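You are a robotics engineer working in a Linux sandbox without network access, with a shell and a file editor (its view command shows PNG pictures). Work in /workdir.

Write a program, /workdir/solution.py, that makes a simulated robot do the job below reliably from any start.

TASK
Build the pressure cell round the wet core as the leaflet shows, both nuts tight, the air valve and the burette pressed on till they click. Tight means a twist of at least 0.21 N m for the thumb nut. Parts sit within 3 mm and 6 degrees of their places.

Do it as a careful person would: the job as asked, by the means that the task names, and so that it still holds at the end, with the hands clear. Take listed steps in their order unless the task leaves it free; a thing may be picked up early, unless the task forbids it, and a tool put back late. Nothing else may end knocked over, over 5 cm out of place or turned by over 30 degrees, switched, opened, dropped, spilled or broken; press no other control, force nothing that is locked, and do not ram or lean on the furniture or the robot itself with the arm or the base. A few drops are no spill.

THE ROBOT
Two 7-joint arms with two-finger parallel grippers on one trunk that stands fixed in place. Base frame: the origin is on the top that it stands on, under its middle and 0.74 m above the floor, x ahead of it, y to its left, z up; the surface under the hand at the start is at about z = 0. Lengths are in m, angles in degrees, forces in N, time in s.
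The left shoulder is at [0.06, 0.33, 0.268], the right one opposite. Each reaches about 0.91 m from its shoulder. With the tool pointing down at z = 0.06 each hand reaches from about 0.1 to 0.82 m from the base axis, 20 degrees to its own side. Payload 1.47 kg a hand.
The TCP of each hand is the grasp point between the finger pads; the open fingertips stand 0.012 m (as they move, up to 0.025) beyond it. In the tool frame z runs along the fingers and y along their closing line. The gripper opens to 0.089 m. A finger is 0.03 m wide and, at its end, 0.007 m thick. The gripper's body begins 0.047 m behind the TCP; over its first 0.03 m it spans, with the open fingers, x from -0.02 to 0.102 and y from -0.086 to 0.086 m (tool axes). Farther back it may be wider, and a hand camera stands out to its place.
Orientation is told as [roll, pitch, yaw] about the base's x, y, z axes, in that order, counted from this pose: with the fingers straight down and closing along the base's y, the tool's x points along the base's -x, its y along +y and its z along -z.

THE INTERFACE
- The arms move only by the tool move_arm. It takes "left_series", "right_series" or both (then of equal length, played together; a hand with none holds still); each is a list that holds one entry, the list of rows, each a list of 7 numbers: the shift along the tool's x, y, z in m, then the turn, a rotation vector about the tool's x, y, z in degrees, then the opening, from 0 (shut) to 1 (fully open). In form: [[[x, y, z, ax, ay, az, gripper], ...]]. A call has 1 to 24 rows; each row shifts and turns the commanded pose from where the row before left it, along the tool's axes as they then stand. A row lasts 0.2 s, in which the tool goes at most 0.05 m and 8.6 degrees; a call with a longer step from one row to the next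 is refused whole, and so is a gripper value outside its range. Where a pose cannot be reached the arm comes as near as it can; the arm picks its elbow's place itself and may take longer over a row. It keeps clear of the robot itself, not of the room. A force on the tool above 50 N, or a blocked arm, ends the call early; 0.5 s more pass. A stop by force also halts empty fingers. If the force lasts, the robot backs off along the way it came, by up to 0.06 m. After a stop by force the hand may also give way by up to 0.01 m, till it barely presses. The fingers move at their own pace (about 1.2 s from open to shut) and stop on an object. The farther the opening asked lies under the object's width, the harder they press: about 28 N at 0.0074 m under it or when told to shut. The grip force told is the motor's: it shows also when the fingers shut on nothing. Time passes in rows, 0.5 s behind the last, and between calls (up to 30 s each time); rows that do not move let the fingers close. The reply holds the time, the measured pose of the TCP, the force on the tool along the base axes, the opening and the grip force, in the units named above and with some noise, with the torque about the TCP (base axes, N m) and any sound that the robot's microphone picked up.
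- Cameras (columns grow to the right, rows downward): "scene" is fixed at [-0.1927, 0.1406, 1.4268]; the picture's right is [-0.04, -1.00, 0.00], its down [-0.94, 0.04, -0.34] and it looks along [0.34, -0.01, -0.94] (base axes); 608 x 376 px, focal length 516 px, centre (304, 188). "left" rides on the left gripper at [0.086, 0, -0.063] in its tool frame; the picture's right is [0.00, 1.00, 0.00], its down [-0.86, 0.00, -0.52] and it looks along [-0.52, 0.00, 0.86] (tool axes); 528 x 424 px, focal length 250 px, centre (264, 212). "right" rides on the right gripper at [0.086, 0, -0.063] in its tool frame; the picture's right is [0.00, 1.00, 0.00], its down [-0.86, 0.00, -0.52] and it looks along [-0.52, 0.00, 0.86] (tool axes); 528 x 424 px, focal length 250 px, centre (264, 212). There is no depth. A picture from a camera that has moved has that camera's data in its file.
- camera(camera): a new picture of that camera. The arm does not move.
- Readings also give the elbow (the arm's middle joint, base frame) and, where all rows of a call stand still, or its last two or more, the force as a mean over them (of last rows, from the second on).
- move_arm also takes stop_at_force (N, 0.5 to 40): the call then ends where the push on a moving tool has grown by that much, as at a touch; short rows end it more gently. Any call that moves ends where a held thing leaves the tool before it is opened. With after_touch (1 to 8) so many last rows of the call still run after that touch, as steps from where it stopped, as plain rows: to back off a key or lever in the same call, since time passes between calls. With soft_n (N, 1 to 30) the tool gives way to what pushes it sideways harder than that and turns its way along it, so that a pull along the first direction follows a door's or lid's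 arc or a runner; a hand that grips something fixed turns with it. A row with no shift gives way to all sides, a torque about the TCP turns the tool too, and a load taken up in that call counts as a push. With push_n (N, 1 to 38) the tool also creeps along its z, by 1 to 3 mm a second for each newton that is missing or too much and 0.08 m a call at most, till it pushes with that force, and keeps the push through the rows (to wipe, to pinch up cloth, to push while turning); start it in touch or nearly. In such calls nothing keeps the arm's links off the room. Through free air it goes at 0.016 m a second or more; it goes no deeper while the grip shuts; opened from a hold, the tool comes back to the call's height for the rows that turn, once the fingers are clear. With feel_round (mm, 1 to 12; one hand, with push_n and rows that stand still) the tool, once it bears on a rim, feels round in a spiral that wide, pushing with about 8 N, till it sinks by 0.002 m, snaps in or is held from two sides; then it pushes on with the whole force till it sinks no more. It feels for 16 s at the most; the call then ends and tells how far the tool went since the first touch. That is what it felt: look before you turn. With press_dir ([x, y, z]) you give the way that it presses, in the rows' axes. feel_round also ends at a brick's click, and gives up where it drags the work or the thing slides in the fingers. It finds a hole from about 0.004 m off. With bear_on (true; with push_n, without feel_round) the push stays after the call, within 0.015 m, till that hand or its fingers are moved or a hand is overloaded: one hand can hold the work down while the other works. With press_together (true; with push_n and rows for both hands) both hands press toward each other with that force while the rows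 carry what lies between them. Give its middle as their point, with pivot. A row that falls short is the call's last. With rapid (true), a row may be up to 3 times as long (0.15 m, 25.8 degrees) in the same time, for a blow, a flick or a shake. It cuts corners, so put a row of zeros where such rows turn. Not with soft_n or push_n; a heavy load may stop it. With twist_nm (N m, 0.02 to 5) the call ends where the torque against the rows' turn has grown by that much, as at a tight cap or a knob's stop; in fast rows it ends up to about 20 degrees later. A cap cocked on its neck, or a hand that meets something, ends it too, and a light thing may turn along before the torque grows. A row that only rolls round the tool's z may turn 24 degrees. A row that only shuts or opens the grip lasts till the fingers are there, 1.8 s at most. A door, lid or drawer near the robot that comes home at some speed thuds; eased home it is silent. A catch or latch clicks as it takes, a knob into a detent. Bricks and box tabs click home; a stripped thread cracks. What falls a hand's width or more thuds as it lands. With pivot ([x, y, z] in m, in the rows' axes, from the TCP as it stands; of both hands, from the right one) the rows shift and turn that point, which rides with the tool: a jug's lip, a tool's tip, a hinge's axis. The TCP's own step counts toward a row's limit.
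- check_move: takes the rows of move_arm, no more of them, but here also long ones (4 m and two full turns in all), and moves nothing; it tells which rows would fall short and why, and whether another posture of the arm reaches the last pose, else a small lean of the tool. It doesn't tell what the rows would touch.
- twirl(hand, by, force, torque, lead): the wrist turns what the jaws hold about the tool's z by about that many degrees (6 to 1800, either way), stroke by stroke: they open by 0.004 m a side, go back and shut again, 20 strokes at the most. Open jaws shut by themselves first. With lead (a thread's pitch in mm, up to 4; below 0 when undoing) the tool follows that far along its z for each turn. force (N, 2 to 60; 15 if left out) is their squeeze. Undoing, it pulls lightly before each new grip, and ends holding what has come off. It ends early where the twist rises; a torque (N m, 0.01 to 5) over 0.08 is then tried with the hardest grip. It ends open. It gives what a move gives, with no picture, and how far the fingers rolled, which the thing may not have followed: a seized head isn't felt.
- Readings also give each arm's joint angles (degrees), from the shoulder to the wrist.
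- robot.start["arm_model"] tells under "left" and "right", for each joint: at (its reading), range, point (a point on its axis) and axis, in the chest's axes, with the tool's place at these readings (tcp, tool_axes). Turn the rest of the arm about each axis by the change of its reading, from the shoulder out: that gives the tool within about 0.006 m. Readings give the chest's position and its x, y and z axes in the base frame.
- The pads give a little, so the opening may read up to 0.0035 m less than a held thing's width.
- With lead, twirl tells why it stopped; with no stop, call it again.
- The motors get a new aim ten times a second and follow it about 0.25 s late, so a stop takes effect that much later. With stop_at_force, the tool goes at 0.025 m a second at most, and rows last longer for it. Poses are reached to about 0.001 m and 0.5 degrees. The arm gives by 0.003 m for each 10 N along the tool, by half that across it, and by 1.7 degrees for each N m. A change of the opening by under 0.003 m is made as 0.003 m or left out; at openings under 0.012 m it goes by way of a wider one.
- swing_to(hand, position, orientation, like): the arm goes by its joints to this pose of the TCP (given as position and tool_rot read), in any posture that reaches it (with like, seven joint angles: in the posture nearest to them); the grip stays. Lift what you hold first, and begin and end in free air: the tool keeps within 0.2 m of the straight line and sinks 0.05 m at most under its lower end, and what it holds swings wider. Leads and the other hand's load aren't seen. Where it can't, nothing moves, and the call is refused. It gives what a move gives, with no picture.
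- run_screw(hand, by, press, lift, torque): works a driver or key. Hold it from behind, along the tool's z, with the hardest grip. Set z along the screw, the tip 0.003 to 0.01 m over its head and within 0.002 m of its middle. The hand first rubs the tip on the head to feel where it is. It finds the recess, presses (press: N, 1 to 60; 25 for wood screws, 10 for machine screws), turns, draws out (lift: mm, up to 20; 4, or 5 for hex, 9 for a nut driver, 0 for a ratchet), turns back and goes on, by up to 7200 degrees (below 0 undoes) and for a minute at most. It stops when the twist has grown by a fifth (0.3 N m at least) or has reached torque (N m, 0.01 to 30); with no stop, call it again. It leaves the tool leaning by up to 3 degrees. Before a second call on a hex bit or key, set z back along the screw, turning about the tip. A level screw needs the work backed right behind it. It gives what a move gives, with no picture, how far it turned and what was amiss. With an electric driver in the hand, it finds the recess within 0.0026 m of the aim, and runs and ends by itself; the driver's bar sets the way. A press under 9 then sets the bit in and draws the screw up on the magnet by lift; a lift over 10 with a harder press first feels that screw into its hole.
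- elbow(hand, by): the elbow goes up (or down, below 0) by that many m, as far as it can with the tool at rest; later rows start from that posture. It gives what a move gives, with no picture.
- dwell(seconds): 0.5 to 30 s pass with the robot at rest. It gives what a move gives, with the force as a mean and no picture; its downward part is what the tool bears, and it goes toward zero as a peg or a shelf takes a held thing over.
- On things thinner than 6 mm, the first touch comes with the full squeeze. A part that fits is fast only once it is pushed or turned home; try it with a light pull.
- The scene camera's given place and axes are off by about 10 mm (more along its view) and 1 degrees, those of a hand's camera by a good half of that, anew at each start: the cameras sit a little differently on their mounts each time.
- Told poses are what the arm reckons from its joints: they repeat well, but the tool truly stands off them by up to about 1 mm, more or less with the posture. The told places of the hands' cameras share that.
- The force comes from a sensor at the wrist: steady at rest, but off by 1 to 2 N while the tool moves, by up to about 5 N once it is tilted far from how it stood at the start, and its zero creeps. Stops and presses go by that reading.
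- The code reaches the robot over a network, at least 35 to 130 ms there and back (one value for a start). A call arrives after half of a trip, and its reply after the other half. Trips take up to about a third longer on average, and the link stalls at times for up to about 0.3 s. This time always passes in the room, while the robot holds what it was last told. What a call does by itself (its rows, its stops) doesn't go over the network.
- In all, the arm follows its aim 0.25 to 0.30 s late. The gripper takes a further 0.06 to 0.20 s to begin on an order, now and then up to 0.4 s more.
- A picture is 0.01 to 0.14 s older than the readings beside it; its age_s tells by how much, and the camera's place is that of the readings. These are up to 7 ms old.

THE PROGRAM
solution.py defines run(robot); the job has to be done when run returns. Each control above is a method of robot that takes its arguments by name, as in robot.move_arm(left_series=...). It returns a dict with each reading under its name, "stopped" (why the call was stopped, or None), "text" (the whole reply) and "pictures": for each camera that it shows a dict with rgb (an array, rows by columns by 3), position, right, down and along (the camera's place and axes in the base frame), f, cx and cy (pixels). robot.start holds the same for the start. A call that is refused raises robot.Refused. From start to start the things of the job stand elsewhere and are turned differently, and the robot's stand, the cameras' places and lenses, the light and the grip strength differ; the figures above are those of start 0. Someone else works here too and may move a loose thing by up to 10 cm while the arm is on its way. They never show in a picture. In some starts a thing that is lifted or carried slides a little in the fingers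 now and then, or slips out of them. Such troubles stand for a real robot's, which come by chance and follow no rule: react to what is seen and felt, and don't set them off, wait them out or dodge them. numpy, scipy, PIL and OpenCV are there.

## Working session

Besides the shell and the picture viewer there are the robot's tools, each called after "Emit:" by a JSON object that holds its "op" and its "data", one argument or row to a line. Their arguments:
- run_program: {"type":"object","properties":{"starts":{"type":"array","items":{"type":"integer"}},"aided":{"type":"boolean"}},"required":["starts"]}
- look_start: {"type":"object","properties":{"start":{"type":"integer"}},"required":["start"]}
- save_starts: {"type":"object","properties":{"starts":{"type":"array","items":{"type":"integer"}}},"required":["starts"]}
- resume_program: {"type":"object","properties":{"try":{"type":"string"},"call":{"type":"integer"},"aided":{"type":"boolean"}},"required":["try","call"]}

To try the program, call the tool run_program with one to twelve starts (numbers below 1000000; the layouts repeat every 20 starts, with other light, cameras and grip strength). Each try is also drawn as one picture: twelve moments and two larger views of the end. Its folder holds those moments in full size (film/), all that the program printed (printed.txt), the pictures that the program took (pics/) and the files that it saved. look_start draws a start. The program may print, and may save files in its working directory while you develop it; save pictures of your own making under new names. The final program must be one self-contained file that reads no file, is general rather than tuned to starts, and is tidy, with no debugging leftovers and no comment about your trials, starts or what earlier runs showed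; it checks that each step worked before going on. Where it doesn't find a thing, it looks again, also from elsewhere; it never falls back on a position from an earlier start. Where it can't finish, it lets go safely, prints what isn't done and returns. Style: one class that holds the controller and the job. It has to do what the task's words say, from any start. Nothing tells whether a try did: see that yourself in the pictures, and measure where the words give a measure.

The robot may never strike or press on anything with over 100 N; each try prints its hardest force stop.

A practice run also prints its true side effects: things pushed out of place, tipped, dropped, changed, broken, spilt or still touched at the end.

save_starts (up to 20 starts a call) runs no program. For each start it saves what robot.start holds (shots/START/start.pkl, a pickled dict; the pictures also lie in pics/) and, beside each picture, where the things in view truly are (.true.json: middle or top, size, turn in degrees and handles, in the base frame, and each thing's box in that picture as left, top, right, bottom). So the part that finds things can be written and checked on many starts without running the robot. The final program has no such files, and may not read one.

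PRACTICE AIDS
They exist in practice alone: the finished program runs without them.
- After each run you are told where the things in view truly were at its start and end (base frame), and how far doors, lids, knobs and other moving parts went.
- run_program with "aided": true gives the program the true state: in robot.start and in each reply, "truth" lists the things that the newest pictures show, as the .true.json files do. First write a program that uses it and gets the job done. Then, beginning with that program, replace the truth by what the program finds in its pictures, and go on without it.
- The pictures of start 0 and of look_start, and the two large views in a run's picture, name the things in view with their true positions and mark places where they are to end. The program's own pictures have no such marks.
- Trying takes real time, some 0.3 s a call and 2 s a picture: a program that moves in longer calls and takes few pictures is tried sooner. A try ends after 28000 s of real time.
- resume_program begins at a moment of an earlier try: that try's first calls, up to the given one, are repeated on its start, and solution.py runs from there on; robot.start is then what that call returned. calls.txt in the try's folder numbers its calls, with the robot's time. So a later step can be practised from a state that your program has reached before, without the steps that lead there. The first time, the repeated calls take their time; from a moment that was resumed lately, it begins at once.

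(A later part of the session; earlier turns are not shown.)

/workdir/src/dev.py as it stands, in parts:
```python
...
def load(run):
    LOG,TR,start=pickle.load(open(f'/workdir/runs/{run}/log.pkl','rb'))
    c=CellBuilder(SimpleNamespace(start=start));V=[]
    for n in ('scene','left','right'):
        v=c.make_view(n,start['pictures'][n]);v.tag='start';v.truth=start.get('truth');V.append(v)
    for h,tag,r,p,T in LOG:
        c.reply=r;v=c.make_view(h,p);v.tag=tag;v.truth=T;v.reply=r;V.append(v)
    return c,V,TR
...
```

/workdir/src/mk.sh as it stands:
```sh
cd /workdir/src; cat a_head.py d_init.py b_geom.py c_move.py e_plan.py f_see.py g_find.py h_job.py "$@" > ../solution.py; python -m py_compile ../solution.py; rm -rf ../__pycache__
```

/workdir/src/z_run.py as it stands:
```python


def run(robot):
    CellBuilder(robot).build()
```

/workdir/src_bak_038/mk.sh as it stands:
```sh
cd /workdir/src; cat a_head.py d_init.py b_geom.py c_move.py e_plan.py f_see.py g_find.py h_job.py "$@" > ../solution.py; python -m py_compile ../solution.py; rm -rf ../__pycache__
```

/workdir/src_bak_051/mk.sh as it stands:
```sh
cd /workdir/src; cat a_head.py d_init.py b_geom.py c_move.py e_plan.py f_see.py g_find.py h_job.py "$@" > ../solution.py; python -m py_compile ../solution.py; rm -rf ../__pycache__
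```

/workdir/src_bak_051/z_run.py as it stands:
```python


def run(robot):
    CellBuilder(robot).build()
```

```bash
cd /workdir/src; sed -n 150,330p g_find.py; ls /workdir/runs | tail -40
```

```text
            goals = [pose(shift, -shift, z) @ middle @ pose(yaw=yaw) @ DOWN for yaw in YAWS]
            joints = self.postures(hand, goals)
            free = np.flatnonzero(self.clearance(hand, joints, FULL_OPENING, planning=True, floor=self.floor) > 0.025)
            for roll in rolls if len(free) else ():
                best = free[abs(joints[free, 6] - roll).argmin()]
                if self.travel(hand, joints[best], goals[best]):
                    views.append(self.look(hand))
        return views

    def learn_room(self):
        """Finds the table, the leaflet and the base, and on the base how the hands' cameras sit."""
        self.views = [self.make_view(hand, self.robot.start["pictures"][hand]) for hand in HANDS]
        self.map_table(self.views + [self.overview])
        self.survey(SURVEY)
        self.leaflet = self.find_fixed("leaflet", SHEET, pose(y=-0.08) @ SHEET_LEAN, 0.15)
        self.base = self.find_fixed("base", BASE, pose(-0.03), 0.25)
        self.map_table(self.views)
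        self.floor, slack = 0.15, [0.01, 0.01, 0, 0, 0, 0.05]
        rounds = [self.circle_base(hand) for hand in sorted(HANDS, key=lambda hand: self.arms[hand].parked)]
        self.base, share = self.fit(self.base, BASE, self.views, slack, (14, 12, 10, 8, 6, 4, 3), calibrate=True)
        if share < 0.5:
            raise Unfinished("the base could not be measured")
        for views in rounds:
            if len(views) > 3:
                self.fit(self.base, BASE, views, [0.01, 0.01, 0, 0.002, 0.002, 0.05], (6, 4, 3, 3, 2, 2, 2),
                         calibrate=True)
        self.base = self.fit(self.base, BASE, sum(rounds, []), slack, (4, 3, 2))[0]
        self.leaflet = self.fit(self.leaflet, SHEET, self.views, slack, (8, 5, 3, 2))[0]
        self.map_table(self.views)

    @staticmethod
    def laid(kind):
        """The pose of a part that lies on its side, with its painted middle over the origin."""
        middle = 0.014 if kind is VALVE else 0.01 if kind is BURETTE else height(kind.shape) / 2
        return pose(z=kind.shape[0].half[0], pitch=90) @ pose(z=-middle)

    def locate(self, part):
        """The best score and pose for a part in the present pictures, and whether that pose is askew."""
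        kind, levels = part.kind, (0.008, 0.045) if part.kind is CORE else (0.008,)
        upright = [pose(yaw=yaw) for yaw in range(0, 180 if kind is HEAD else 1, 20)]
        lying = [pose(yaw=yaw) @ self.laid(kind) for yaw in range(0, 360, 20)]
        if not part.fallen:
            return *self.search(part.shape, lying if kind is VALVE else upright, levels), False
        flipped = [pose(z=height(kind.shape), roll=180)] * (kind in (NUT, COLLAR))
        score, frame = self.search(part.shape, upright + flipped + lying * (kind is not HEAD), (*levels, 0.028))
        leaning = [pose(yaw=yaw, pitch=pitch) @ rest @ pose(*-kind.shape[0].middle) for rest in upright[::3]
                   for pitch in ((15, 40) if kind is HEAD else (15, 45, 75)) for yaw in range(0, 360, 30)]
        other_score, other = self.search(part.shape, leaning, (0.012, 0.026, 0.04, 0.054), askew=True)
        return (other_score, other, True) if other_score > 1.15 * score else (score, frame, False)

    def find_part(self, hand, part, visited):
        """Searches the pictures for a part; one that is doubtful or has fallen is looked at from three sides."""
        for turn in (180, 60, 300, None):
            score, frame, askew = self.locate(part)
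            if score > (0.27 if part.fallen or part.kind is BURETTE else 0.38) and (turn is None or not part.fallen):
                part.pose, part.askew = frame, askew
                break
            place = frame[:3, 3] if score > (0.15 if part.last is None else 0.25) else part.last
            if turn is None or place is None:
                break
            if all(turn != other or length(place - there) > 0.04 for other, there in visited):
                visited.append((turn, place))
                any(self.look_at(each, place * [1, 1, 0], 0.3, heading(place - self.arms[hand].shoulder) + turn, 25)
                    for each in (hand, self.other(hand)))
        part.fallen |= part.pose is None and part.last is not None
        part.last = None

    def find_parts(self, hand, wanted):
        """Looks for missing parts near where they last showed, and for the wanted ones over the whole table."""
        visited = []
        for place in (None, *SURVEY, *WIDER_SURVEY):
            self.survey([place] if place else [])
            for part in self.parts:
                if part.pose is None:
                    self.find_part(hand, part, visited)
            if all(part.pose is not None for part in wanted):
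                break

    def lose(self, part, place, fallen=False):
        """Notes that a part is no longer where it was, so that the pictures taken so far don't count."""
        part.pose, part.last, part.fallen = None, place[:3, 3], part.fallen or fallen
        self.views = [] if fallen else self.views[-1:]

    def recheck(self, view):
        """Looks in a picture for loose parts that have left the table bare where they were."""
        for part in self.parts:
            if part.pose is None or part.seated or part.grasp is not None:
                continue
            others, marks = self.bodies([part]), carry(part.pose, self.balls(part.shape)[None, :, :3])
            if (self.sample(view, self.uncovered(view, others), marks) == TABLE).mean() > 0.7:
                if self.fit(part.pose, part.shape, [view], [0.003, 0.003, 0.001, 0, 0, 0], (7, 4, 3), others)[1] < 0.2:
                    self.lose(part, part.pose)

    def measure(self, part, views, reaches, gripped=False, lean=0.0):
        """Measures a part at rest anew; returns the share of its edges that are found in the last picture.

        A part that has just been gripped can only have shifted along the fingers' closing line. Any other that
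        fits poorly is also tried a little to each side, since its upper rim is easily taken for its lower one.
        With a lean (rad), it may stand at about so much of a slant.
        """
        spin = 0.09 * (part.kind is HEAD or not self.stance(part.pose))
        if part.askew or lean:
            slack = np.array([0.003, 0.003, 0.002] + [lean or 0.05] * 3)
        else:
            slack = np.array([0.003, 0.00015 if gripped else 0.003, 0, 0, 0, spin])
        pivot = pose(*(part.pose @ pose(z=part.hold.pinch))[:3, 3], heading(views[-1].frame[:, 1]))
        others, fits = self.bodies([part]), []
        for x, y in [(0, 0)] + [(0.004, 0), (0, 0.004), (-0.004, 0), (0, -0.004)] * (not gripped):
            frame = self.fit(pose(x, y) @ part.pose, part.shape, views, slack, reaches, others, pose(x, y) @ pivot)[0]
            share = self.fit(frame, part.shape, views[-1:], slack / 10, reaches[-1:], others, pivot)[1]
            fits.append((share - 0.1 if fits else share, frame))
            if share > 0.8:
                break
        share, part.pose = max(fits, key=first)
        return share

    def rejudge(self, part, views):
        """Tries a part in all attitudes against close pictures; True if another one fits better, and is taken."""
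        rim, middle = self.outline(part.shape, np.zeros(3), 0.003)[0], pose(z=height(part.shape) / 2)
        place, foot = (part.pose @ middle)[:3, 3], max(carry(part.pose, rim)[:, 2].min(), 0)
        attitudes = [(0, 0), (0, 180), *product(range(0, 360, 30), (35, 65, 90, 115, 145))]
        others, fits = self.bodies([part]), []
        for frame in [part.pose] + [pose(*place, *attitude) @ inverse(middle) for attitude in attitudes]:
            frame = pose(z=foot - carry(frame, rim)[:, 2].min()) @ frame
            frame, share = self.fit(frame, part.shape, views, [0.004, 0.004, 0.001, 0.15, 0.15, 0.15],
                                    (12, 8, 5, 3, 2), others, pose(*(frame @ middle)[:3, 3]))
            differs = frame[:3, 2] @ part.pose[:3, 2] < 0.94
            fits.append((share - 0.08 * differs, differs, frame))
        _, differs, frame = max(fits, key=first)
        if differs:
            part.pose, part.askew = frame, True
        return differs

043_start256
044_start256
045_start256
046_start256
047_start256
049_start260
050_start260
051_start268
051_start269
051_start270
051_start271
051_start272
051_start273
051_start274
051_start275
051_start276
051_start277
051_start278
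051_start279
052_start271
053_start271
054_start280
054_start281
054_start282
054_start283
054_start284
054_start285
054_start286
054_start287
054_start296
054_start300
054_start316
054_start320
055_start278
055_start316
056_start278
057_start278
058_start278
059_start280
060_start278
```

```bash
cd /workdir/src; sh mk.sh z_run.py; cp ../solution.py old/solution_061.py; awk 'length>120' ../solution.py; python -m pyflakes ../solution.py 2>&1 | head; grep -n "pickle\|open(\|truth\|print(" ../solution.py; wc ../solution.py
```

```text
python3.13: No module named pyflakes
1460:            print(f"Stopped: {trouble}. Not done: {', '.join(step[0] for step in steps)}.")
 1465  9800 81513 ../solution.py
```

Emit:
{"op": "run_program", "data": {
  "starts": [288,289,290,291,292,293,294,295,297,298,299,318]
}}

```text
start 288: the program ran to its end; ended at 985 s after 460 calls; force stops 0; side effects: none; picture: runs/061_start288/film.png
truly, at the start (base frame, m): porous disc middle [0.454, 0.097, 0.006], turned -50.0 degrees; seal sleeve middle [0.42, 0.379, 0.008], turned -133.0 degrees; wet core middle [0.562, 0.283, 0.025], turned 16.0 degrees; seal collar middle [0.23, 0.338, 0.007], turned 157.0 degrees; cell head middle [0.216, 0.134, 0.018], turned -109.0 degrees; spacer middle [0.136, -0.042, 0.005], turned 29.0 degrees; spacer middle [0.117, -0.128, 0.005], turned -154.0 degrees; air valve middle [0.385, 0.191, 0.011], turned -45.0 degrees; burette middle [0.066, -0.097, 0.064], turned 127.0 degrees; thumb nut middle [0.269, -0.147, 0.008], turned -61.0 degrees; thumb nut middle [0.341, -0.069, 0.008], turned 14.0 degrees; leaflet middle [0.541, -0.107, 0.133], turned -136.0 degrees
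truly, at the end (base frame, m): seal sleeve middle [0.343, 0.109, 0.042], turned 169.0 degrees; wet core middle [0.344, 0.109, 0.066], turned -44.0 degrees; seal collar middle [0.344, 0.11, 0.089], turned 112.0 degrees; cell head middle [0.344, 0.109, 0.113], turned -135.0 degrees; spacer middle [0.376, 0.142, 0.112], turned 67.0 degrees; spacer middle [0.31, 0.076, 0.112], turned -138.0 degrees; air valve middle [0.344, 0.109, 0.144], turned 57.0 degrees; burette middle [0.269, 0.035, 0.092], turned 127.0 degrees; thumb nut middle [0.376, 0.143, 0.125], turned 119.0 degrees; thumb nut middle [0.31, 0.076, 0.125], turned 132.0 degrees

start 289: the program ran to its end; ended at 890 s after 396 calls; force stops 0; side effects: none; picture: runs/061_start289/film.png
truly, at the start (base frame, m): porous disc middle [0.48, 0.299, 0.006], turned -88.0 degrees; seal sleeve middle [0.572, 0.377, 0.008], turned -50.0 degrees; wet core middle [0.556, 0.243, 0.025], turned -163.0 degrees; seal collar middle [0.278, 0.392, 0.007], turned 29.0 degrees; cell head middle [0.351, 0.268, 0.018], turned -138.0 degrees; spacer middle [0.371, 0.05, 0.005], turned 29.0 degrees; spacer middle [0.538, 0.071, 0.005], turned 29.0 degrees; air valve middle [0.447, 0.068, 0.011], turned -58.0 degrees; burette middle [0.188, 0.042, 0.064], turned 116.0 degrees; thumb nut middle [0.243, 0.105, 0.008], turned 112.0 degrees; thumb nut middle [0.265, 0.043, 0.008], turned -21.0 degrees; leaflet middle [0.554, -0.123, 0.133], turned -136.0 degrees
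truly, at the end (base frame, m): seal sleeve middle [0.414, 0.18, 0.042], turned -110.0 degrees; wet core middle [0.414, 0.18, 0.066], turned 167.0 degrees; seal collar middle [0.414, 0.18, 0.089], turned -17.0 degrees; cell head middle [0.413, 0.18, 0.113], turned -135.0 degrees; spacer middle [0.448, 0.213, 0.112], turned 74.0 degrees; spacer middle [0.381, 0.146, 0.112], turned -21.0 degrees; air valve middle [0.413, 0.18, 0.144], turned 148.0 degrees; burette middle [0.339, 0.106, 0.092], turned -169.0 degrees; thumb nut middle [0.447, 0.214, 0.125], turned -74.0 degrees; thumb nut middle [0.38, 0.147, 0.125], turned 49.0 degrees

start 290: the program ran to its end; ended at 890 s after 412 calls; force stops 0; side effects: none; picture: runs/061_start290/film.png
truly, at the start (base frame, m): porous disc middle [0.461, 0.341, 0.006], turned 85.0 degrees; seal sleeve middle [0.62, 0.184, 0.008], turned 127.0 degrees; wet core middle [0.793, 0.35, 0.025], turned 179.0 degrees; seal collar middle [0.714, 0.147, 0.007], turned -121.0 degrees; cell head middle [0.325, 0.231, 0.018], turned -120.0 degrees; spacer middle [0.216, 0.179, 0.005], turned -36.0 degrees; spacer middle [0.396, 0.057, 0.005], turned 74.0 degrees; air valve middle [0.476, 0.047, 0.011], turned -102.0 degrees; burette middle [0.253, 0.072, 0.064], turned 117.0 degrees; thumb nut middle [0.507, 0.099, 0.008], turned 156.0 degrees; thumb nut middle [0.262, -0.032, 0.008], turned -2.0 degrees; leaflet middle [0.517, -0.127, 0.133], turned -134.0 degrees
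truly, at the end (base frame, m): seal sleeve middle [0.413, 0.18, 0.042], turned 98.0 degrees; wet core middle [0.414, 0.18, 0.066], turned -135.0 degrees; seal collar middle [0.414, 0.181, 0.089], turned 164.0 degrees; cell head middle [0.414, 0.18, 0.113], turned -135.0 degrees; spacer middle [0.447, 0.214, 0.112], turned 39.0 degrees; spacer middle [0.381, 0.147, 0.112], turned -17.0 degrees; air valve middle [0.414, 0.18, 0.144], turned -45.0 degrees; burette middle [0.339, 0.106, 0.092], turned 177.0 degrees; thumb nut middle [0.38, 0.147, 0.125], turned -84.0 degrees; thumb nut middle [0.447, 0.214, 0.125], turned 93.0 degrees

start 291: the program ran to its end; ended at 846 s after 388 calls; force stops 0; side effects: none; picture: runs/061_start291/film.png
truly, at the start (base frame, m): porous disc middle [0.514, 0.337, 0.006], turned 112.0 degrees; seal sleeve middle [0.39, 0.35, 0.008], turned 40.0 degrees; wet core middle [0.651, 0.344, 0.025], turned 43.0 degrees; seal collar middle [0.486, 0.098, 0.007], turned -70.0 degrees; cell head middle [0.36, -0.024, 0.018], turned -28.0 degrees; spacer middle [0.251, 0.236, 0.005], turned -173.0 degrees; spacer middle [0.239, -0.063, 0.005], turned -33.0 degrees; air valve middle [0.299, -0.12, 0.011], turned 145.0 degrees; burette middle [0.202, -0.014, 0.064], turned 133.0 degrees; thumb nut middle [0.269, 0.11, 0.008], turned -65.0 degrees; thumb nut middle [0.108, 0.114, 0.008], turned 19.0 degrees; leaflet middle [0.645, -0.014, 0.133], turned -140.0 degrees
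truly, at the end (base frame, m): seal sleeve middle [0.414, 0.181, 0.042], turned 42.0 degrees; wet core middle [0.414, 0.181, 0.066], turned 72.0 degrees; seal collar middle [0.414, 0.181, 0.089], turned -73.0 degrees; cell head middle [0.415, 0.18, 0.113], turned 45.0 degrees; spacer middle [0.381, 0.147, 0.112], turned -53.0 degrees; air valve middle [0.415, 0.18, 0.144], turned -45.0 degrees; burette middle [0.339, 0.106, 0.092], turned 178.0 degrees; thumb nut middle [0.38, 0.147, 0.125], turned 24.0 degrees; thumb nut middle [0.447, 0.214, 0.125], turned -163.0 degrees

start 292: the program ran to its end; ended at 877 s after 413 calls; force stops 0; side effects: none; picture: runs/061_start292/film.png
truly, at the start (base frame, m): porous disc middle [0.6, 0.433, 0.006], turned 139.0 degrees; seal sleeve middle [0.67, 0.239, 0.008], turned -166.0 degrees; wet core middle [0.443, 0.056, 0.025], turned 11.0 degrees; seal collar middle [0.533, 0.137, 0.007], turned 24.0 degrees; cell head middle [0.41, 0.357, 0.018], turned -94.0 degrees; spacer middle [0.248, 0.048, 0.005], turned 32.0 degrees; spacer middle [0.303, 0.157, 0.005], turned 146.0 degrees; air valve middle [0.184, -0.116, 0.011], turned -172.0 degrees; burette middle [0.264, -0.014, 0.064], turned 170.0 degrees; thumb nut middle [0.338, 0.196, 0.008], turned -31.0 degrees; thumb nut middle [0.313, -0.038, 0.008], turned 41.0 degrees; leaflet middle [0.531, -0.122, 0.133], turned -129.0 degrees
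truly, at the end (base frame, m): seal sleeve middle [0.414, 0.181, 0.042], turned 165.0 degrees; wet core middle [0.414, 0.181, 0.066], turned 11.0 degrees; seal collar middle [0.414, 0.181, 0.089], turned 9.0 degrees; cell head middle [0.414, 0.18, 0.113], turned -135.0 degrees; spacer middle [0.381, 0.147, 0.112], turned 49.0 degrees; air valve middle [0.414, 0.18, 0.144], turned 48.0 degrees; burette middle [0.339, 0.106, 0.092], turned -175.0 degrees; thumb nut middle [0.447, 0.214, 0.125], turned 117.0 degrees; thumb nut middle [0.38, 0.147, 0.125], turned 132.0 degrees

start 293: the program ran to its end; ended at 869 s after 399 calls; force stops 0; side effects: none; picture: runs/061_start293/film.png
truly, at the start (base frame, m): porous disc middle [0.468, 0.408, 0.006], turned -99.0 degrees; seal sleeve middle [0.451, 0.102, 0.008], turned -93.0 degrees; wet core middle [0.39, 0.518, 0.025], turned -165.0 degrees; seal collar middle [0.613, 0.408, 0.007], turned -109.0 degrees; cell head middle [0.239, 0.185, 0.018], turned 55.0 degrees; spacer middle [0.361, -0.008, 0.005], turned 110.0 degrees; spacer middle [0.117, 0.146, 0.005], turned 168.0 degrees; air valve middle [0.368, -0.127, 0.011], turned -155.0 degrees; burette middle [0.125, -0.024, 0.064], turned 130.0 degrees; thumb nut middle [0.209, 0.06, 0.008], turned 12.0 degrees; thumb nut middle [0.276, -0.065, 0.008], turned -96.0 degrees; leaflet middle [0.621, 0.013, 0.133], turned -141.0 degrees
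truly, at the end (base frame, m): seal sleeve middle [0.414, 0.18, 0.042], turned -18.0 degrees; wet core middle [0.414, 0.18, 0.066], turned -180.0 degrees; seal collar middle [0.414, 0.18, 0.089], turned -109.0 degrees; cell head middle [0.414, 0.18, 0.113], turned 45.0 degrees; spacer middle [0.381, 0.147, 0.112], turned -113.0 degrees; spacer middle [0.448, 0.213, 0.112], turned -102.0 degrees; air valve middle [0.414, 0.18, 0.144], turned 44.0 degrees; burette middle [0.339, 0.106, 0.092], turned 175.0 degrees; thumb nut middle [0.38, 0.147, 0.125], turned -174.0 degrees; thumb nut middle [0.447, 0.214, 0.125], turned 43.0 degrees

start 294: the program ran to its end; ended at 1331 s after 775 calls; force stops 0; side effects: none; picture: runs/061_start294/film.png
truly, at the start (base frame, m): porous disc middle [0.33, -0.07, 0.006], turned -124.0 degrees; seal sleeve middle [0.232, 0.312, 0.008], turned -79.0 degrees; wet core middle [0.313, 0.448, 0.025], turned 39.0 degrees; seal collar middle [0.171, 0.193, 0.007], turned 41.0 degrees; cell head middle [0.117, -0.039, 0.018], turned 73.0 degrees; spacer middle [0.04, -0.153, 0.005], turned -127.0 degrees; spacer middle [0.283, 0.148, 0.005], turned 161.0 degrees; air valve middle [0.012, -0.208, 0.011], turned 89.0 degrees; burette middle [0.259, -0.204, 0.064], turned -163.0 degrees; thumb nut middle [0.285, -0.268, 0.008], turned -89.0 degrees; thumb nut middle [0.351, -0.179, 0.008], turned -64.0 degrees; leaflet middle [0.503, 0.019, 0.133], turned -95.0 degrees
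truly, at the end (base frame, m): seal sleeve middle [0.216, 0.07, 0.042], turned 170.0 degrees; wet core middle [0.216, 0.07, 0.066], turned 24.0 degrees; seal collar middle [0.216, 0.069, 0.089], turned 54.0 degrees; cell head middle [0.215, 0.07, 0.113], turned 91.0 degrees; spacer middle [0.216, 0.023, 0.112], turned -99.0 degrees; spacer middle [0.216, 0.117, 0.112], turned -154.0 degrees; air valve middle [0.216, 0.07, 0.145], turned -11.0 degrees; burette middle [0.215, -0.035, 0.092], turned -127.0 degrees; thumb nut middle [0.215, 0.117, 0.125], turned 41.0 degrees; thumb nut middle [0.215, 0.023, 0.125], turned 54.0 degrees

start 295: the program ran to its end; ended at 866 s after 372 calls; force stops 0; side effects: none; picture: runs/061_start295/film.png
truly, at the start (base frame, m): porous disc middle [0.524, 0.43, 0.006], turned 166.0 degrees; seal sleeve middle [0.403, 0.354, 0.008], turned -24.0 degrees; wet core middle [0.52, 0.285, 0.025], turned 106.0 degrees; seal collar middle [0.681, 0.319, 0.007], turned 92.0 degrees; cell head middle [0.297, 0.176, 0.018], turned -144.0 degrees; spacer middle [0.403, 0.017, 0.005], turned 11.0 degrees; spacer middle [0.266, 0.042, 0.005], turned 8.0 degrees; air valve middle [0.468, 0.051, 0.011], turned -177.0 degrees; burette middle [0.32, -0.055, 0.064], turned 161.0 degrees; thumb nut middle [0.144, 0.083, 0.008], turned -49.0 degrees; thumb nut middle [0.502, 0.089, 0.008], turned -159.0 degrees; leaflet middle [0.536, -0.086, 0.133], turned -133.0 degrees
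truly, at the end (base frame, m): seal sleeve middle [0.414, 0.18, 0.042], turned -85.0 degrees; wet core middle [0.414, 0.18, 0.066], turned 106.0 degrees; seal collar middle [0.414, 0.18, 0.089], turned 32.0 degrees; cell head middle [0.414, 0.18, 0.113], turned -135.0 degrees; spacer middle [0.381, 0.146, 0.112], turned 10.0 degrees; air valve middle [0.414, 0.18, 0.144], turned -41.0 degrees; burette middle [0.339, 0.106, 0.092], turned 161.0 degrees; thumb nut middle [0.447, 0.214, 0.125], turned 124.0 degrees; thumb nut middle [0.38, 0.147, 0.125], turned -80.0 degrees

start 297: the program ran to its end; ended at 941 s after 455 calls; force stops 0; side effects: none; picture: runs/061_start297/film.png
truly, at the start (base frame, m): porous disc middle [0.246, 0.392, 0.006], turned 81.0 degrees; seal sleeve middle [0.559, 0.309, 0.008], turned -36.0 degrees; wet core middle [0.31, 0.463, 0.025], turned -43.0 degrees; seal collar middle [0.22, 0.194, 0.007], turned -94.0 degrees; spacer middle [0.329, -0.218, 0.005], turned -8.0 degrees; spacer middle [0.218, -0.03, 0.005], turned 45.0 degrees; air valve middle [0.275, -0.051, 0.011], turned 109.0 degrees; burette middle [0.061, -0.052, 0.064], turned 134.0 degrees; thumb nut middle [0.113, 0.129, 0.008], turned 60.0 degrees; thumb nut middle [0.186, -0.276, 0.008], turned 51.0 degrees; leaflet middle [0.525, -0.07, 0.133], turned -135.0 degrees
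truly, at the end (base frame, m): seal sleeve middle [0.272, 0.11, 0.042], turned -22.0 degrees; wet core middle [0.273, 0.11, 0.066], turned -179.0 degrees; seal collar middle [0.273, 0.109, 0.089], turned -96.0 degrees; cell head middle [0.272, 0.109, 0.113], turned -134.0 degrees; spacer middle [0.306, 0.143, 0.112], turned 112.0 degrees; spacer middle [0.239, 0.076, 0.112], turned -23.0 degrees; air valve middle [0.272, 0.11, 0.144], turned -92.0 degrees; burette middle [0.198, 0.035, 0.092], turned 104.0 degrees; thumb nut middle [0.239, 0.076, 0.125], turned 144.0 degrees; thumb nut middle [0.305, 0.143, 0.125], turned 152.0 degrees

start 298: the program ran to its end; ended at 950 s after 449 calls; force stops 0; side effects: none; picture: runs/061_start298/film.png
truly, at the start (base frame, m): porous disc middle [0.388, 0.414, 0.006], turned -11.0 degrees; seal sleeve middle [0.604, 0.294, 0.008], turned 143.0 degrees; wet core middle [0.28, 0.385, 0.025], turned -45.0 degrees; seal collar middle [0.516, 0.244, 0.007], turned -106.0 degrees; cell head middle [0.22, 0.27, 0.018], turned 61.0 degrees; spacer middle [0.075, -0.017, 0.005], turned -75.0 degrees; spacer middle [0.193, 0.01, 0.005], turned 119.0 degrees; air valve middle [0.431, 0.179, 0.011], turned -148.0 degrees; burette middle [0.247, -0.016, 0.064], turned 169.0 degrees; thumb nut middle [0.269, -0.213, 0.008], turned -180.0 degrees; thumb nut middle [0.156, 0.074, 0.008], turned -95.0 degrees; leaflet middle [0.527, -0.03, 0.133], turned -143.0 degrees
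truly, at the end (base frame, m): seal sleeve middle [0.343, 0.181, 0.042], turned 159.0 degrees; wet core middle [0.344, 0.181, 0.066], turned -120.0 degrees; seal collar middle [0.344, 0.181, 0.089], turned -105.0 degrees; cell head middle [0.343, 0.181, 0.113], turned 45.0 degrees; spacer middle [0.376, 0.213, 0.112], turned -172.0 degrees; air valve middle [0.344, 0.181, 0.144], turned -71.0 degrees; burette middle [0.269, 0.106, 0.092], turned -71.0 degrees; thumb nut middle [0.376, 0.214, 0.125], turned -20.0 degrees; thumb nut middle [0.31, 0.147, 0.125], turned 49.0 degrees

start 299: the program ran to its end; ended at 852 s after 376 calls; force stops 0; side effects: none; picture: runs/061_start299/film.png
truly, at the start (base frame, m): porous disc middle [0.382, 0.28, 0.006], turned 59.0 degrees; seal sleeve middle [0.534, 0.428, 0.008], turned 107.0 degrees; wet core middle [0.512, 0.317, 0.025], turned -3.0 degrees; seal collar middle [0.646, 0.367, 0.007], turned -105.0 degrees; cell head middle [0.365, 0.428, 0.018], turned -78.0 degrees; spacer middle [0.318, 0.209, 0.005], turned -132.0 degrees; spacer middle [0.181, -0.147, 0.005], turned -167.0 degrees; air valve middle [0.408, 0.037, 0.011], turned -164.0 degrees; burette middle [0.164, -0.013, 0.064], turned 161.0 degrees; thumb nut middle [0.147, 0.052, 0.008], turned 156.0 degrees; thumb nut middle [0.431, 0.102, 0.008], turned 107.0 degrees; leaflet middle [0.61, -0.026, 0.133], turned -133.0 degrees
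truly, at the end (base frame, m): seal sleeve middle [0.414, 0.18, 0.042], turned 31.0 degrees; wet core middle [0.414, 0.18, 0.066], turned -3.0 degrees; seal collar middle [0.414, 0.18, 0.089], turned -165.0 degrees; cell head middle [0.414, 0.18, 0.113], turned -135.0 degrees; spacer middle [0.381, 0.147, 0.112], turned 134.0 degrees; air valve middle [0.415, 0.18, 0.144], turned 32.0 degrees; burette middle [0.339, 0.106, 0.092], turned -154.0 degrees; thumb nut middle [0.38, 0.147, 0.125], turned -30.0 degrees; thumb nut middle [0.447, 0.214, 0.125], turned -112.0 degrees

start 318: the program ran to its end; ended at 696 s after 393 calls; force stops 0; side effects: pc nut0 on the floor; picture: runs/061_start318/film.png
truly, at the start (base frame, m): porous disc middle [0.388, 0.414, 0.006], turned -11.0 degrees; seal sleeve middle [0.604, 0.294, 0.008], turned 143.0 degrees; wet core middle [0.28, 0.385, 0.025], turned -45.0 degrees; seal collar middle [0.516, 0.244, 0.007], turned -106.0 degrees; cell head middle [0.22, 0.27, 0.018], turned 61.0 degrees; spacer middle [0.075, -0.017, 0.005], turned -75.0 degrees; spacer middle [0.193, 0.01, 0.005], turned 119.0 degrees; air valve middle [0.431, 0.179, 0.011], turned -148.0 degrees; burette middle [0.247, -0.016, 0.064], turned 169.0 degrees; thumb nut middle [0.269, -0.213, 0.008], turned -180.0 degrees; thumb nut middle [0.156, 0.074, 0.008], turned -95.0 degrees; leaflet middle [0.527, -0.03, 0.133], turned -143.0 degrees
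truly, at the end (base frame, m): seal sleeve middle [0.344, 0.181, 0.042], turned 8.0 degrees; wet core middle [0.344, 0.181, 0.066], turned -75.0 degrees; seal collar middle [0.344, 0.18, 0.089], turned -105.0 degrees; cell head middle [0.343, 0.181, 0.114], turned 45.0 degrees; spacer middle [0.376, 0.213, 0.113], turned -159.0 degrees; spacer middle [0.309, 0.148, 0.113], turned 111.0 degrees; air valve middle [0.431, 0.179, 0.011], turned -148.0 degrees; burette middle [0.247, -0.016, 0.064], turned 169.0 degrees; thumb nut middle [0.31, 0.147, 0.132], turned -78.0 degrees
Stopped: the thumb nut was not found. Not done: fit the thumb nut, tighten the thumb nuts, fit the air valve, fit the burette.
```

View /workdir/runs/061_start318/film.png

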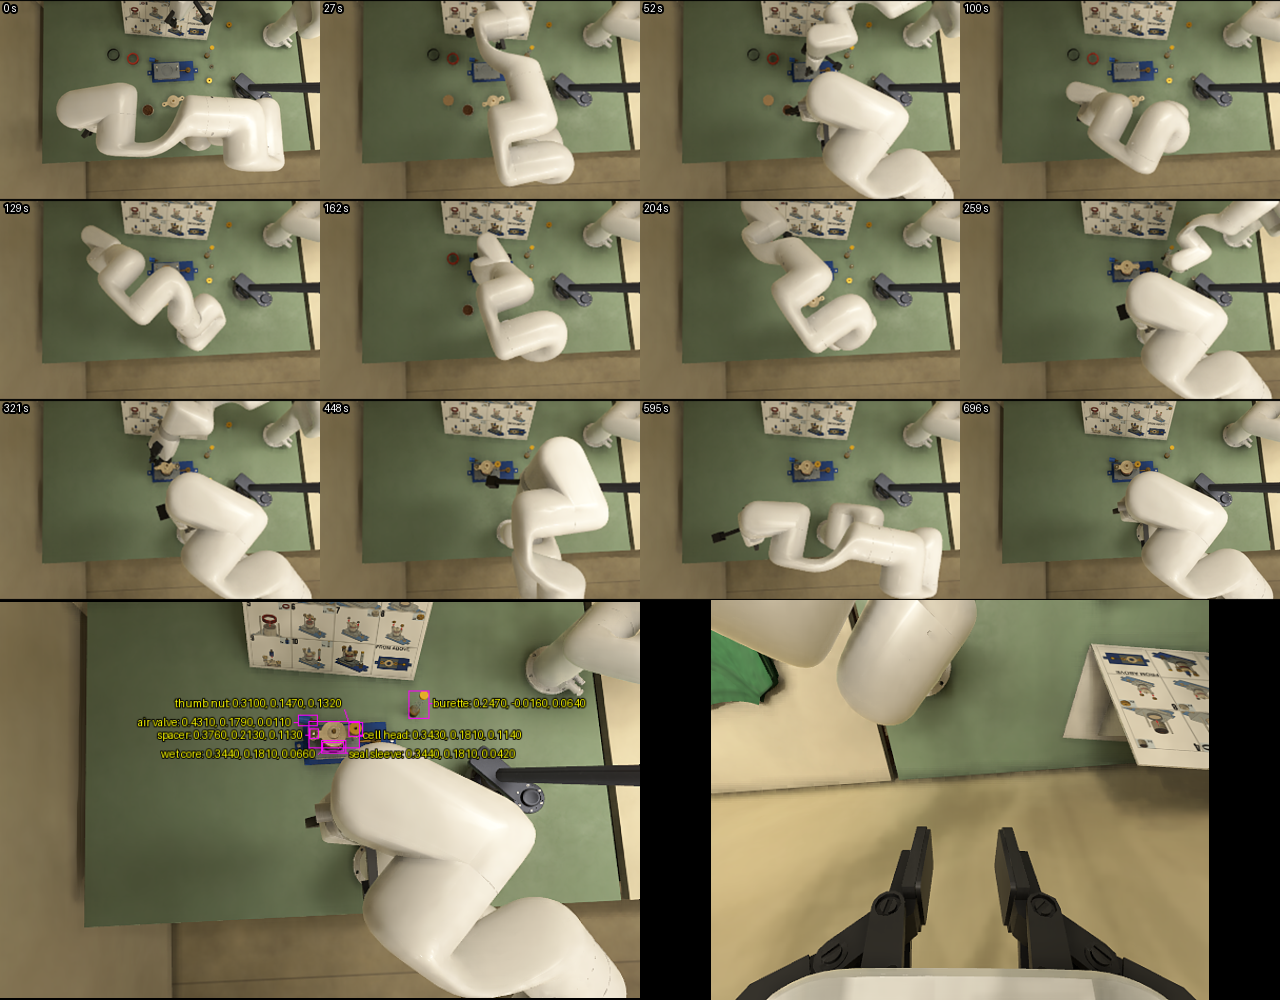

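```bash
cd /workdir; python src/t53.py 061; cat src/t53.py; sed -n 255,345p runs/061_start318/calls.txt | cut -c1-220
```

```text
start288 460 picks 13 look-rounds [] long []
start289 396 picks 11 look-rounds [] long [(130, 26)]
start290 412 picks 11 look-rounds [] long [(220, 25)]
start291 388 picks 11 look-rounds [] long []
start292 413 picks 11 look-rounds [] long [(249, 34)]
start293 399 picks 11 look-rounds [] long [(130, 26)]
start294 775 picks 13 look-rounds [83] long [(107, 36), (144, 90), (235, 170), (429, 29)]
start295 372 picks 11 look-rounds [] long []
start297 455 picks 13 look-rounds [394] long [(243, 26)]
start298 449 picks 12 look-rounds [] long []
start299 376 picks 11 look-rounds [] long []
start318 392 picks 10 look-rounds [299, 352] long [(201, 31)]
import sys,glob,re
for d in sorted(glob.glob('/workdir/runs/%s*'%sys.argv[1])):
    L=[l.split() for l in open(d+'/calls.txt') if l[0].isdigit()]
    s=''.join({'camera':'c','move_arm':'m','swing_to':'s','check_move':'k','twirl':'t'}[l[3]] for l in L)
    a=s.index('mck')
    print(d[-8:],len(s),'picks',len(re.findall('ckmcmcm+cm',s)),'look-rounds',[m.start()+1 for m in re.finditer('(s+c){3,}',s) if m.start()>a],'long',[(m.start()+1,len(m[0])) for m in re.finditer('m{25,}',s)])
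255 329.7 s move_arm
256 330.9 s move_arm
257 332.0 s move_arm
258 332.1 s camera
259 334.6 s swing_to
260 335.6 s move_arm
261 335.7 s camera
262 335.9 s check_move
263 337.6 s move_arm
264 337.7 s camera
265 341.0 s move_arm
266 341.1 s camera
267 341.9 s move_arm
268 343.3 s move_arm
269 343.4 s camera
270 345.1 s move_arm
271 346.7 s swing_to
272 346.8 s check_move
273 346.8 s camera
274 348.5 s move_arm
275 348.5 s camera
276 349.7 s move_arm
277 350.7 s move_arm
278 351.7 s move_arm
279 353.6 s move_arm
280 354.6 s move_arm
281 355.6 s move_arm
282 355.7 s camera
283 358.7 s swing_to
284 361.0 s swing_to
285 362.6 s swing_to
286 364.7 s move_arm
287 364.8 s camera
288 364.9 s check_move
289 366.7 s move_arm
290 366.8 s camera
291 370.1 s move_arm
292 370.1 s camera
293 371.1 s move_arm
294 372.4 s move_arm
295 372.5 s camera
296 374.6 s move_arm
297 376.4 s move_arm
298 377.4 s move_arm
299 381.4 s swing_to
300 381.5 s camera
301 386.9 s swing_to
302 388.2 s swing_to
303 388.3 s camera
304 393.8 s swing_to
305 398.4 s swing_to
306 398.5 s camera
307 405.2 s swing_to
308 409.1 s swing_to
309 409.2 s camera
310 416.9 s swing_to
311 422.0 s swing_to
312 426.7 s swing_to
313 430.0 s swing_to
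314 431.5 s swing_to
315 431.6 s camera
316 438.9 s swing_to
317 440.7 s swing_to
318 442.6 s swing_to
319 447.7 s swing_to
320 449.7 s swing_to
321 451.5 s swing_to
322 453.8 s swing_to
323 453.8 s camera
324 461.0 s swing_to
325 461.1 s camera
326 469.1 s swing_to
327 470.9 s swing_to
328 472.8 s swing_to
329 476.0 s swing_to
330 478.2 s swing_to
331 480.4 s swing_to
332 482.2 s swing_to
333 483.2 s move_arm
334 483.2 s camera
335 483.4 s check_move
336 485.2 s move_arm
337 485.2 s camera
338 490.0 s move_arm
339 490.1 s camera
340 491.0 s move_arm
341 492.4 s move_arm
342 492.5 s camera
343 494.1 s move_arm
344 524.8 s swing_to
345 525.7 s swing_to
```

```bash
cd /workdir; cat src/t57.py; ls runs/061_start318/pics | sed -n 1,400p | tr '\n' ' ' | cut -c1-3000; sed -n 345,395p runs/061_start318/calls.txt | cut -c1-220
```

```text
import sys,glob,os,cv2,numpy as np
# usage: t57.py rundir from to [step] -> sheet of pictures between calls
d=sys.argv[1];a,b=int(sys.argv[2]),int(sys.argv[3]);st=int(sys.argv[4]) if len(sys.argv)>4 else 1
L=[l.split() for l in open(d+'/calls.txt') if l[0].isdigit()]
cams=[int(l[0]) for l in L if l[3]=='camera']
pics=[p for p in sorted(glob.glob(d+'/pics/*.png')) if not os.path.basename(p).startswith('000')]
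assert len(pics)==len(cams),(len(pics),len(cams))
ims=[]
for c,p in [(c,p) for c,p in zip(cams,pics) if a<=c<=b][::st]:
    im=cv2.resize(cv2.imread(p),(220,177),interpolation=cv2.INTER_AREA)
    cv2.putText(im,str(c)+p.split('_')[-1][0],(3,16),0,0.6,(0,255,255),2);ims.append(im)
while len(ims)%7: ims.append(0*ims[0])
cv2.imwrite(os.environ.get('OUT','/workdir/v/m.png'),np.vstack([np.hstack(ims[i:i+7]) for i in range(0,len(ims),7)]))
print(len(ims))
000_left.json 000_left.png 000_right.json 000_right.png 000_scene.json 000_scene.png 004_right.json 004_right.png 006_right.json 006_right.png 010_left.json 010_left.png 013_left.json 013_left.png 016_left.json 016_left.png 019_left.json 019_left.png 021_left.json 021_left.png 024_left.json 024_left.png 026_left.json 026_left.png 029_left.json 029_left.png 031_left.json 031_left.png 035_right.json 035_right.png 037_right.json 037_right.png 040_right.json 040_right.png 042_right.json 042_right.png 045_right.json 045_right.png 047_right.json 047_right.png 051_left.json 051_left.png 054_left.json 054_left.png 057_left.json 057_left.png 061_left.json 061_left.png 064_left.json 064_left.png 067_left.json 067_left.png 070_left.json 070_left.png 075_left.json 075_left.png 077_left.json 077_left.png 085_left.json 085_left.png 087_left.json 087_left.png 091_left.json 091_left.png 094_left.json 094_left.png 097_left.json 097_left.png 100_left.json 100_left.png 105_left.json 105_left.png 107_left.json 107_left.png 132_left.json 132_left.png 135_left.json 135_left.png 138_left.json 138_left.png 141_left.json 141_left.png 144_left.json 144_left.png 148_left.json 148_left.png 151_left.json 151_left.png 158_left.json 158_left.png 162_left.json 162_left.png 165_left.json 165_left.png 167_left.json 167_left.png 170_left.json 170_left.png 175_left.json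 175_left.png 177_left.json 177_left.png 182_left.json 182_left.png 188_right.json 188_right.png 191_right.json 191_right.png 193_right.json 193_right.png 197_right.json 197_right.png 201_right.json 201_right.png 203_right.json 203_right.png 212_right.json 212_right.png 215_right.json 215_right.png 218_right.json 218_right.png 221_right.json 221_right.png 224_right.json 224_right.png 228_right.json 228_right.png 230_right.json 230_right.png 265_right.json 265_right.png 268_right.json 268_right.png 271_right.json 271_right.png 273_right.json 273_right.png 276_right.json 276_right.png 283_right.json 283_right.png 285_right.json 285_right.png 292_right.json 292_right.png 295_right.json 295_right.png 299_right.json 299_right.png 301_right.json 301_right.png 304_right.json 304_right.png 308_right.json 308_right.png 310_right.json 310_right.png 318_right.json 318_right.png 323_left.json 323_left.png 326_left.json 326_left.png 328_left.json 328_left.png 331_left.json 331_left.png 337_left.json 337_left.png 340_left.json 340_left.png 344_left.json 344_left.png 347_right.json 347_right.png 354_right.json 354_right.png 364_left.json 364_left.png 366_left.json 366_left.png 376_right.json 376_right.png 379_right.json 379_right.png 381_right.json 381_right.png 384_right.json 384_right.png 390_right.json 390_right.png 396_right.json 396_right.png 399_right.json 399_right.png 402_right.json 402_right.png 406_right.json 406_right.png 408_right.json 408_right.png 411_left.json 411_left.png 414_left.json 414_left.png 417_left.json 417_left.png 419_left.json 419_left.png 422_left.json 422_left.png 425_right.json 425_right.png 428_right
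345 525.7 s swing_to
346 525.7 s check_move
347 525.8 s camera
348 527.6 s move_arm
349 530.5 s move_arm
350 531.9 s move_arm
351 533.5 s move_arm
352 537.5 s swing_to
353 537.5 s camera
354 541.0 s swing_to
355 542.8 s swing_to
356 542.9 s camera
357 545.9 s swing_to
358 551.2 s swing_to
359 551.2 s camera
360 561.2 s swing_to
361 565.1 s swing_to
362 565.1 s camera
363 572.1 s swing_to
364 572.1 s camera
365 579.4 s swing_to
366 585.5 s swing_to
367 585.6 s camera
368 594.6 s swing_to
369 594.7 s camera
370 602.8 s swing_to
371 604.5 s swing_to
372 604.5 s camera
373 616.5 s swing_to
374 616.5 s camera
375 626.6 s swing_to
376 626.7 s camera
377 636.4 s swing_to
378 639.4 s swing_to
379 639.5 s camera
380 649.3 s swing_to
381 650.3 s swing_to
382 650.3 s camera
383 660.0 s swing_to
384 661.7 s swing_to
385 665.5 s swing_to
386 669.3 s swing_to
387 669.3 s camera
388 678.6 s swing_to
389 680.2 s swing_to
390 686.0 s swing_to
391 686.0 s camera
392 695.8 s swing_to
```

```bash
cd /workdir; OUT=v/a.png python src/t57.py runs/061_start318 283 368; ls runs/061_start318/film
```

```text
28
00_0s.png
01_27s.png
02_52s.png
03_100s.png
04_129s.png
05_162s.png
06_204s.png
07_259s.png
08_321s.png
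09_448s.png
10_595s.png
11_696s.png
```

View /workdir/v/a.png

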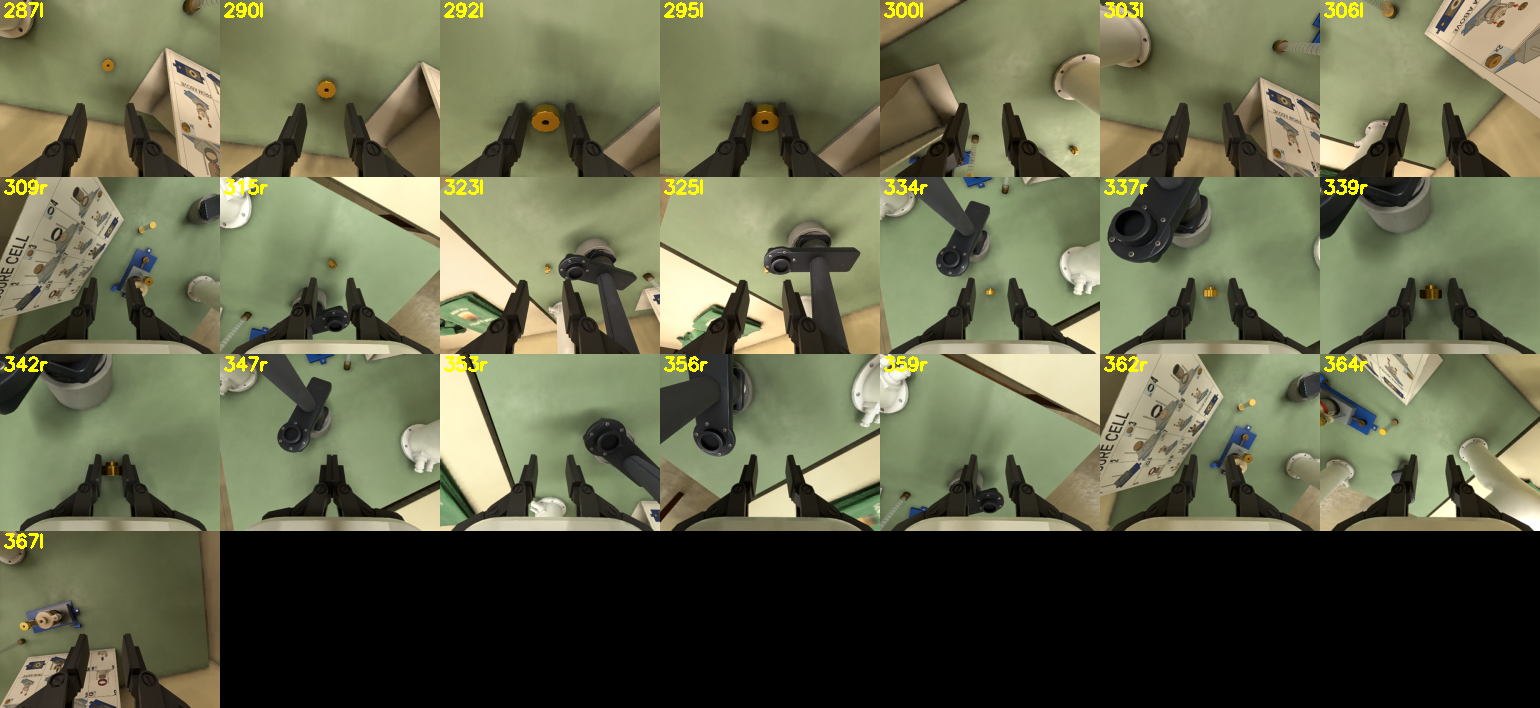

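```bash
cd /workdir; python - <<'E'
import glob,os,cv2,json,numpy as np
d='runs/061_start318'
L=[l.split() for l in open(d+'/calls.txt') if l[0].isdigit()]
cams=[int(l[0]) for l in L if l[3]=='camera']
pics=[p for p in sorted(glob.glob(d+'/pics/*.png')) if not os.path.basename(p).startswith('000')]
m=dict(zip(cams,pics))
ims=[]
for c in (295,339,342):
    im=cv2.imread(m[c])[200:360,184:344];ims.append(cv2.resize(im,(480,480),interpolation=cv2.INTER_CUBIC))
for c in (295,334,337,339,342,347):
    print(c,m[c],json.load(open(m[c][:-4]+'.json')))
cv2.imwrite('v/a.png',np.hstack(ims))
E
```

```text
295 runs/061_start318/pics/331_left.png {'position': [0.1932, -0.17, 0.0919], 'right': [0.5019, 0.8649, -0.001], 'down': [0.7397, -0.4286, 0.5188], 'along': [0.4484, -0.2611, -0.8549], 'f': 249.6, 'cx': 264.0, 'cy': 212.0, 'age_s': 0.043}
334 runs/061_start318/pics/376_right.png {'position': [-0.1044, -0.0957, 0.3027], 'right': [0.3577, -0.9339, 0.0022], 'down': [-0.9052, -0.3473, -0.2449], 'along': [0.2295, 0.0856, -0.9695], 'f': 249.6, 'cx': 264.0, 'cy': 212.0, 'age_s': 0.044}
337 runs/061_start318/pics/379_right.png {'position': [-0.1048, -0.0951, 0.1955], 'right': [0.3724, -0.9281, 0.0037], 'down': [-0.9002, -0.3622, -0.2417], 'along': [0.2257, 0.0867, -0.9703], 'f': 249.6, 'cx': 264.0, 'cy': 212.0, 'age_s': 0.031}
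339 runs/061_start318/pics/381_right.png {'position': [-0.1052, -0.0966, 0.1361], 'right': [0.3635, -0.9316, -0.0028], 'down': [-0.9043, -0.3522, -0.2411], 'along': [0.2236, 0.0902, -0.9705], 'f': 249.6, 'cx': 264.0, 'cy': 212.0, 'age_s': 0.02}
342 runs/061_start318/pics/384_right.png {'position': [-0.1056, -0.0958, 0.1363], 'right': [0.3725, -0.928, -0.0025], 'down': [-0.901, -0.3609, -0.2407], 'along': [0.2224, 0.0919, -0.9706], 'f': 249.6, 'cx': 264.0, 'cy': 212.0, 'age_s': 0.026}
347 runs/061_start318/pics/390_right.png {'position': [-0.105, -0.0958, 0.3032], 'right': [0.3726, -0.928, -0.0028], 'down': [-0.901, -0.361, -0.2405], 'along': [0.2222, 0.0922, -0.9707], 'f': 249.6, 'cx': 264.0, 'cy': 212.0, 'age_s': 0.052}
```

View /workdir/v/a.png

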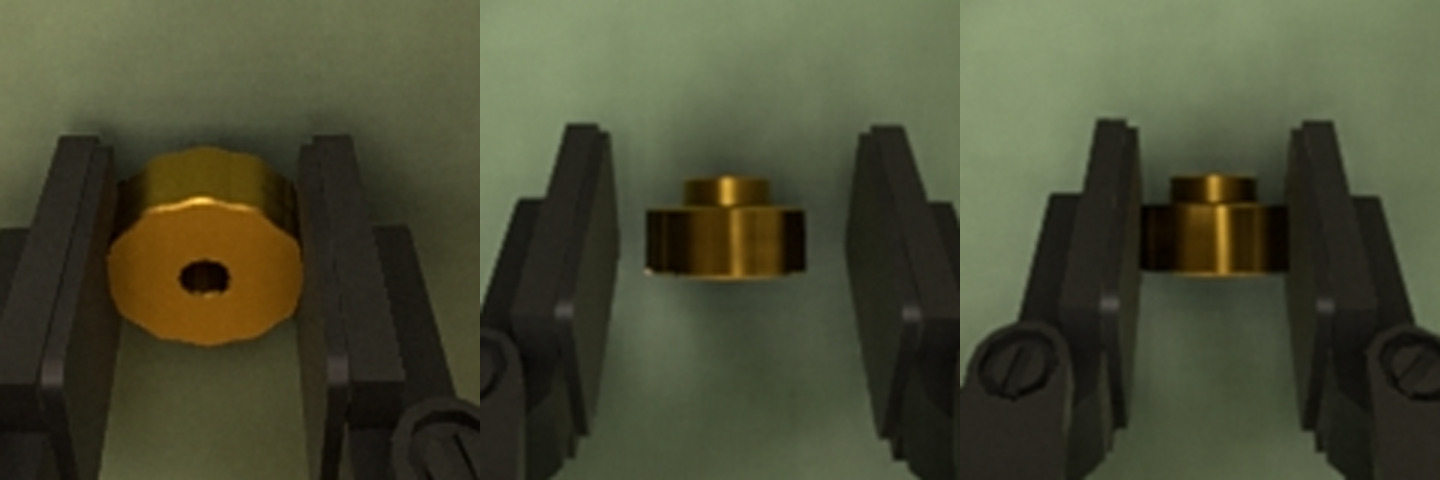

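```bash
cd /workdir; OUT=v/a.png python src/t57.py runs/061_start294 45 480; OUT=v/b.png python src/t57.py runs/061_start297 330 455
```

```text
42
28
```

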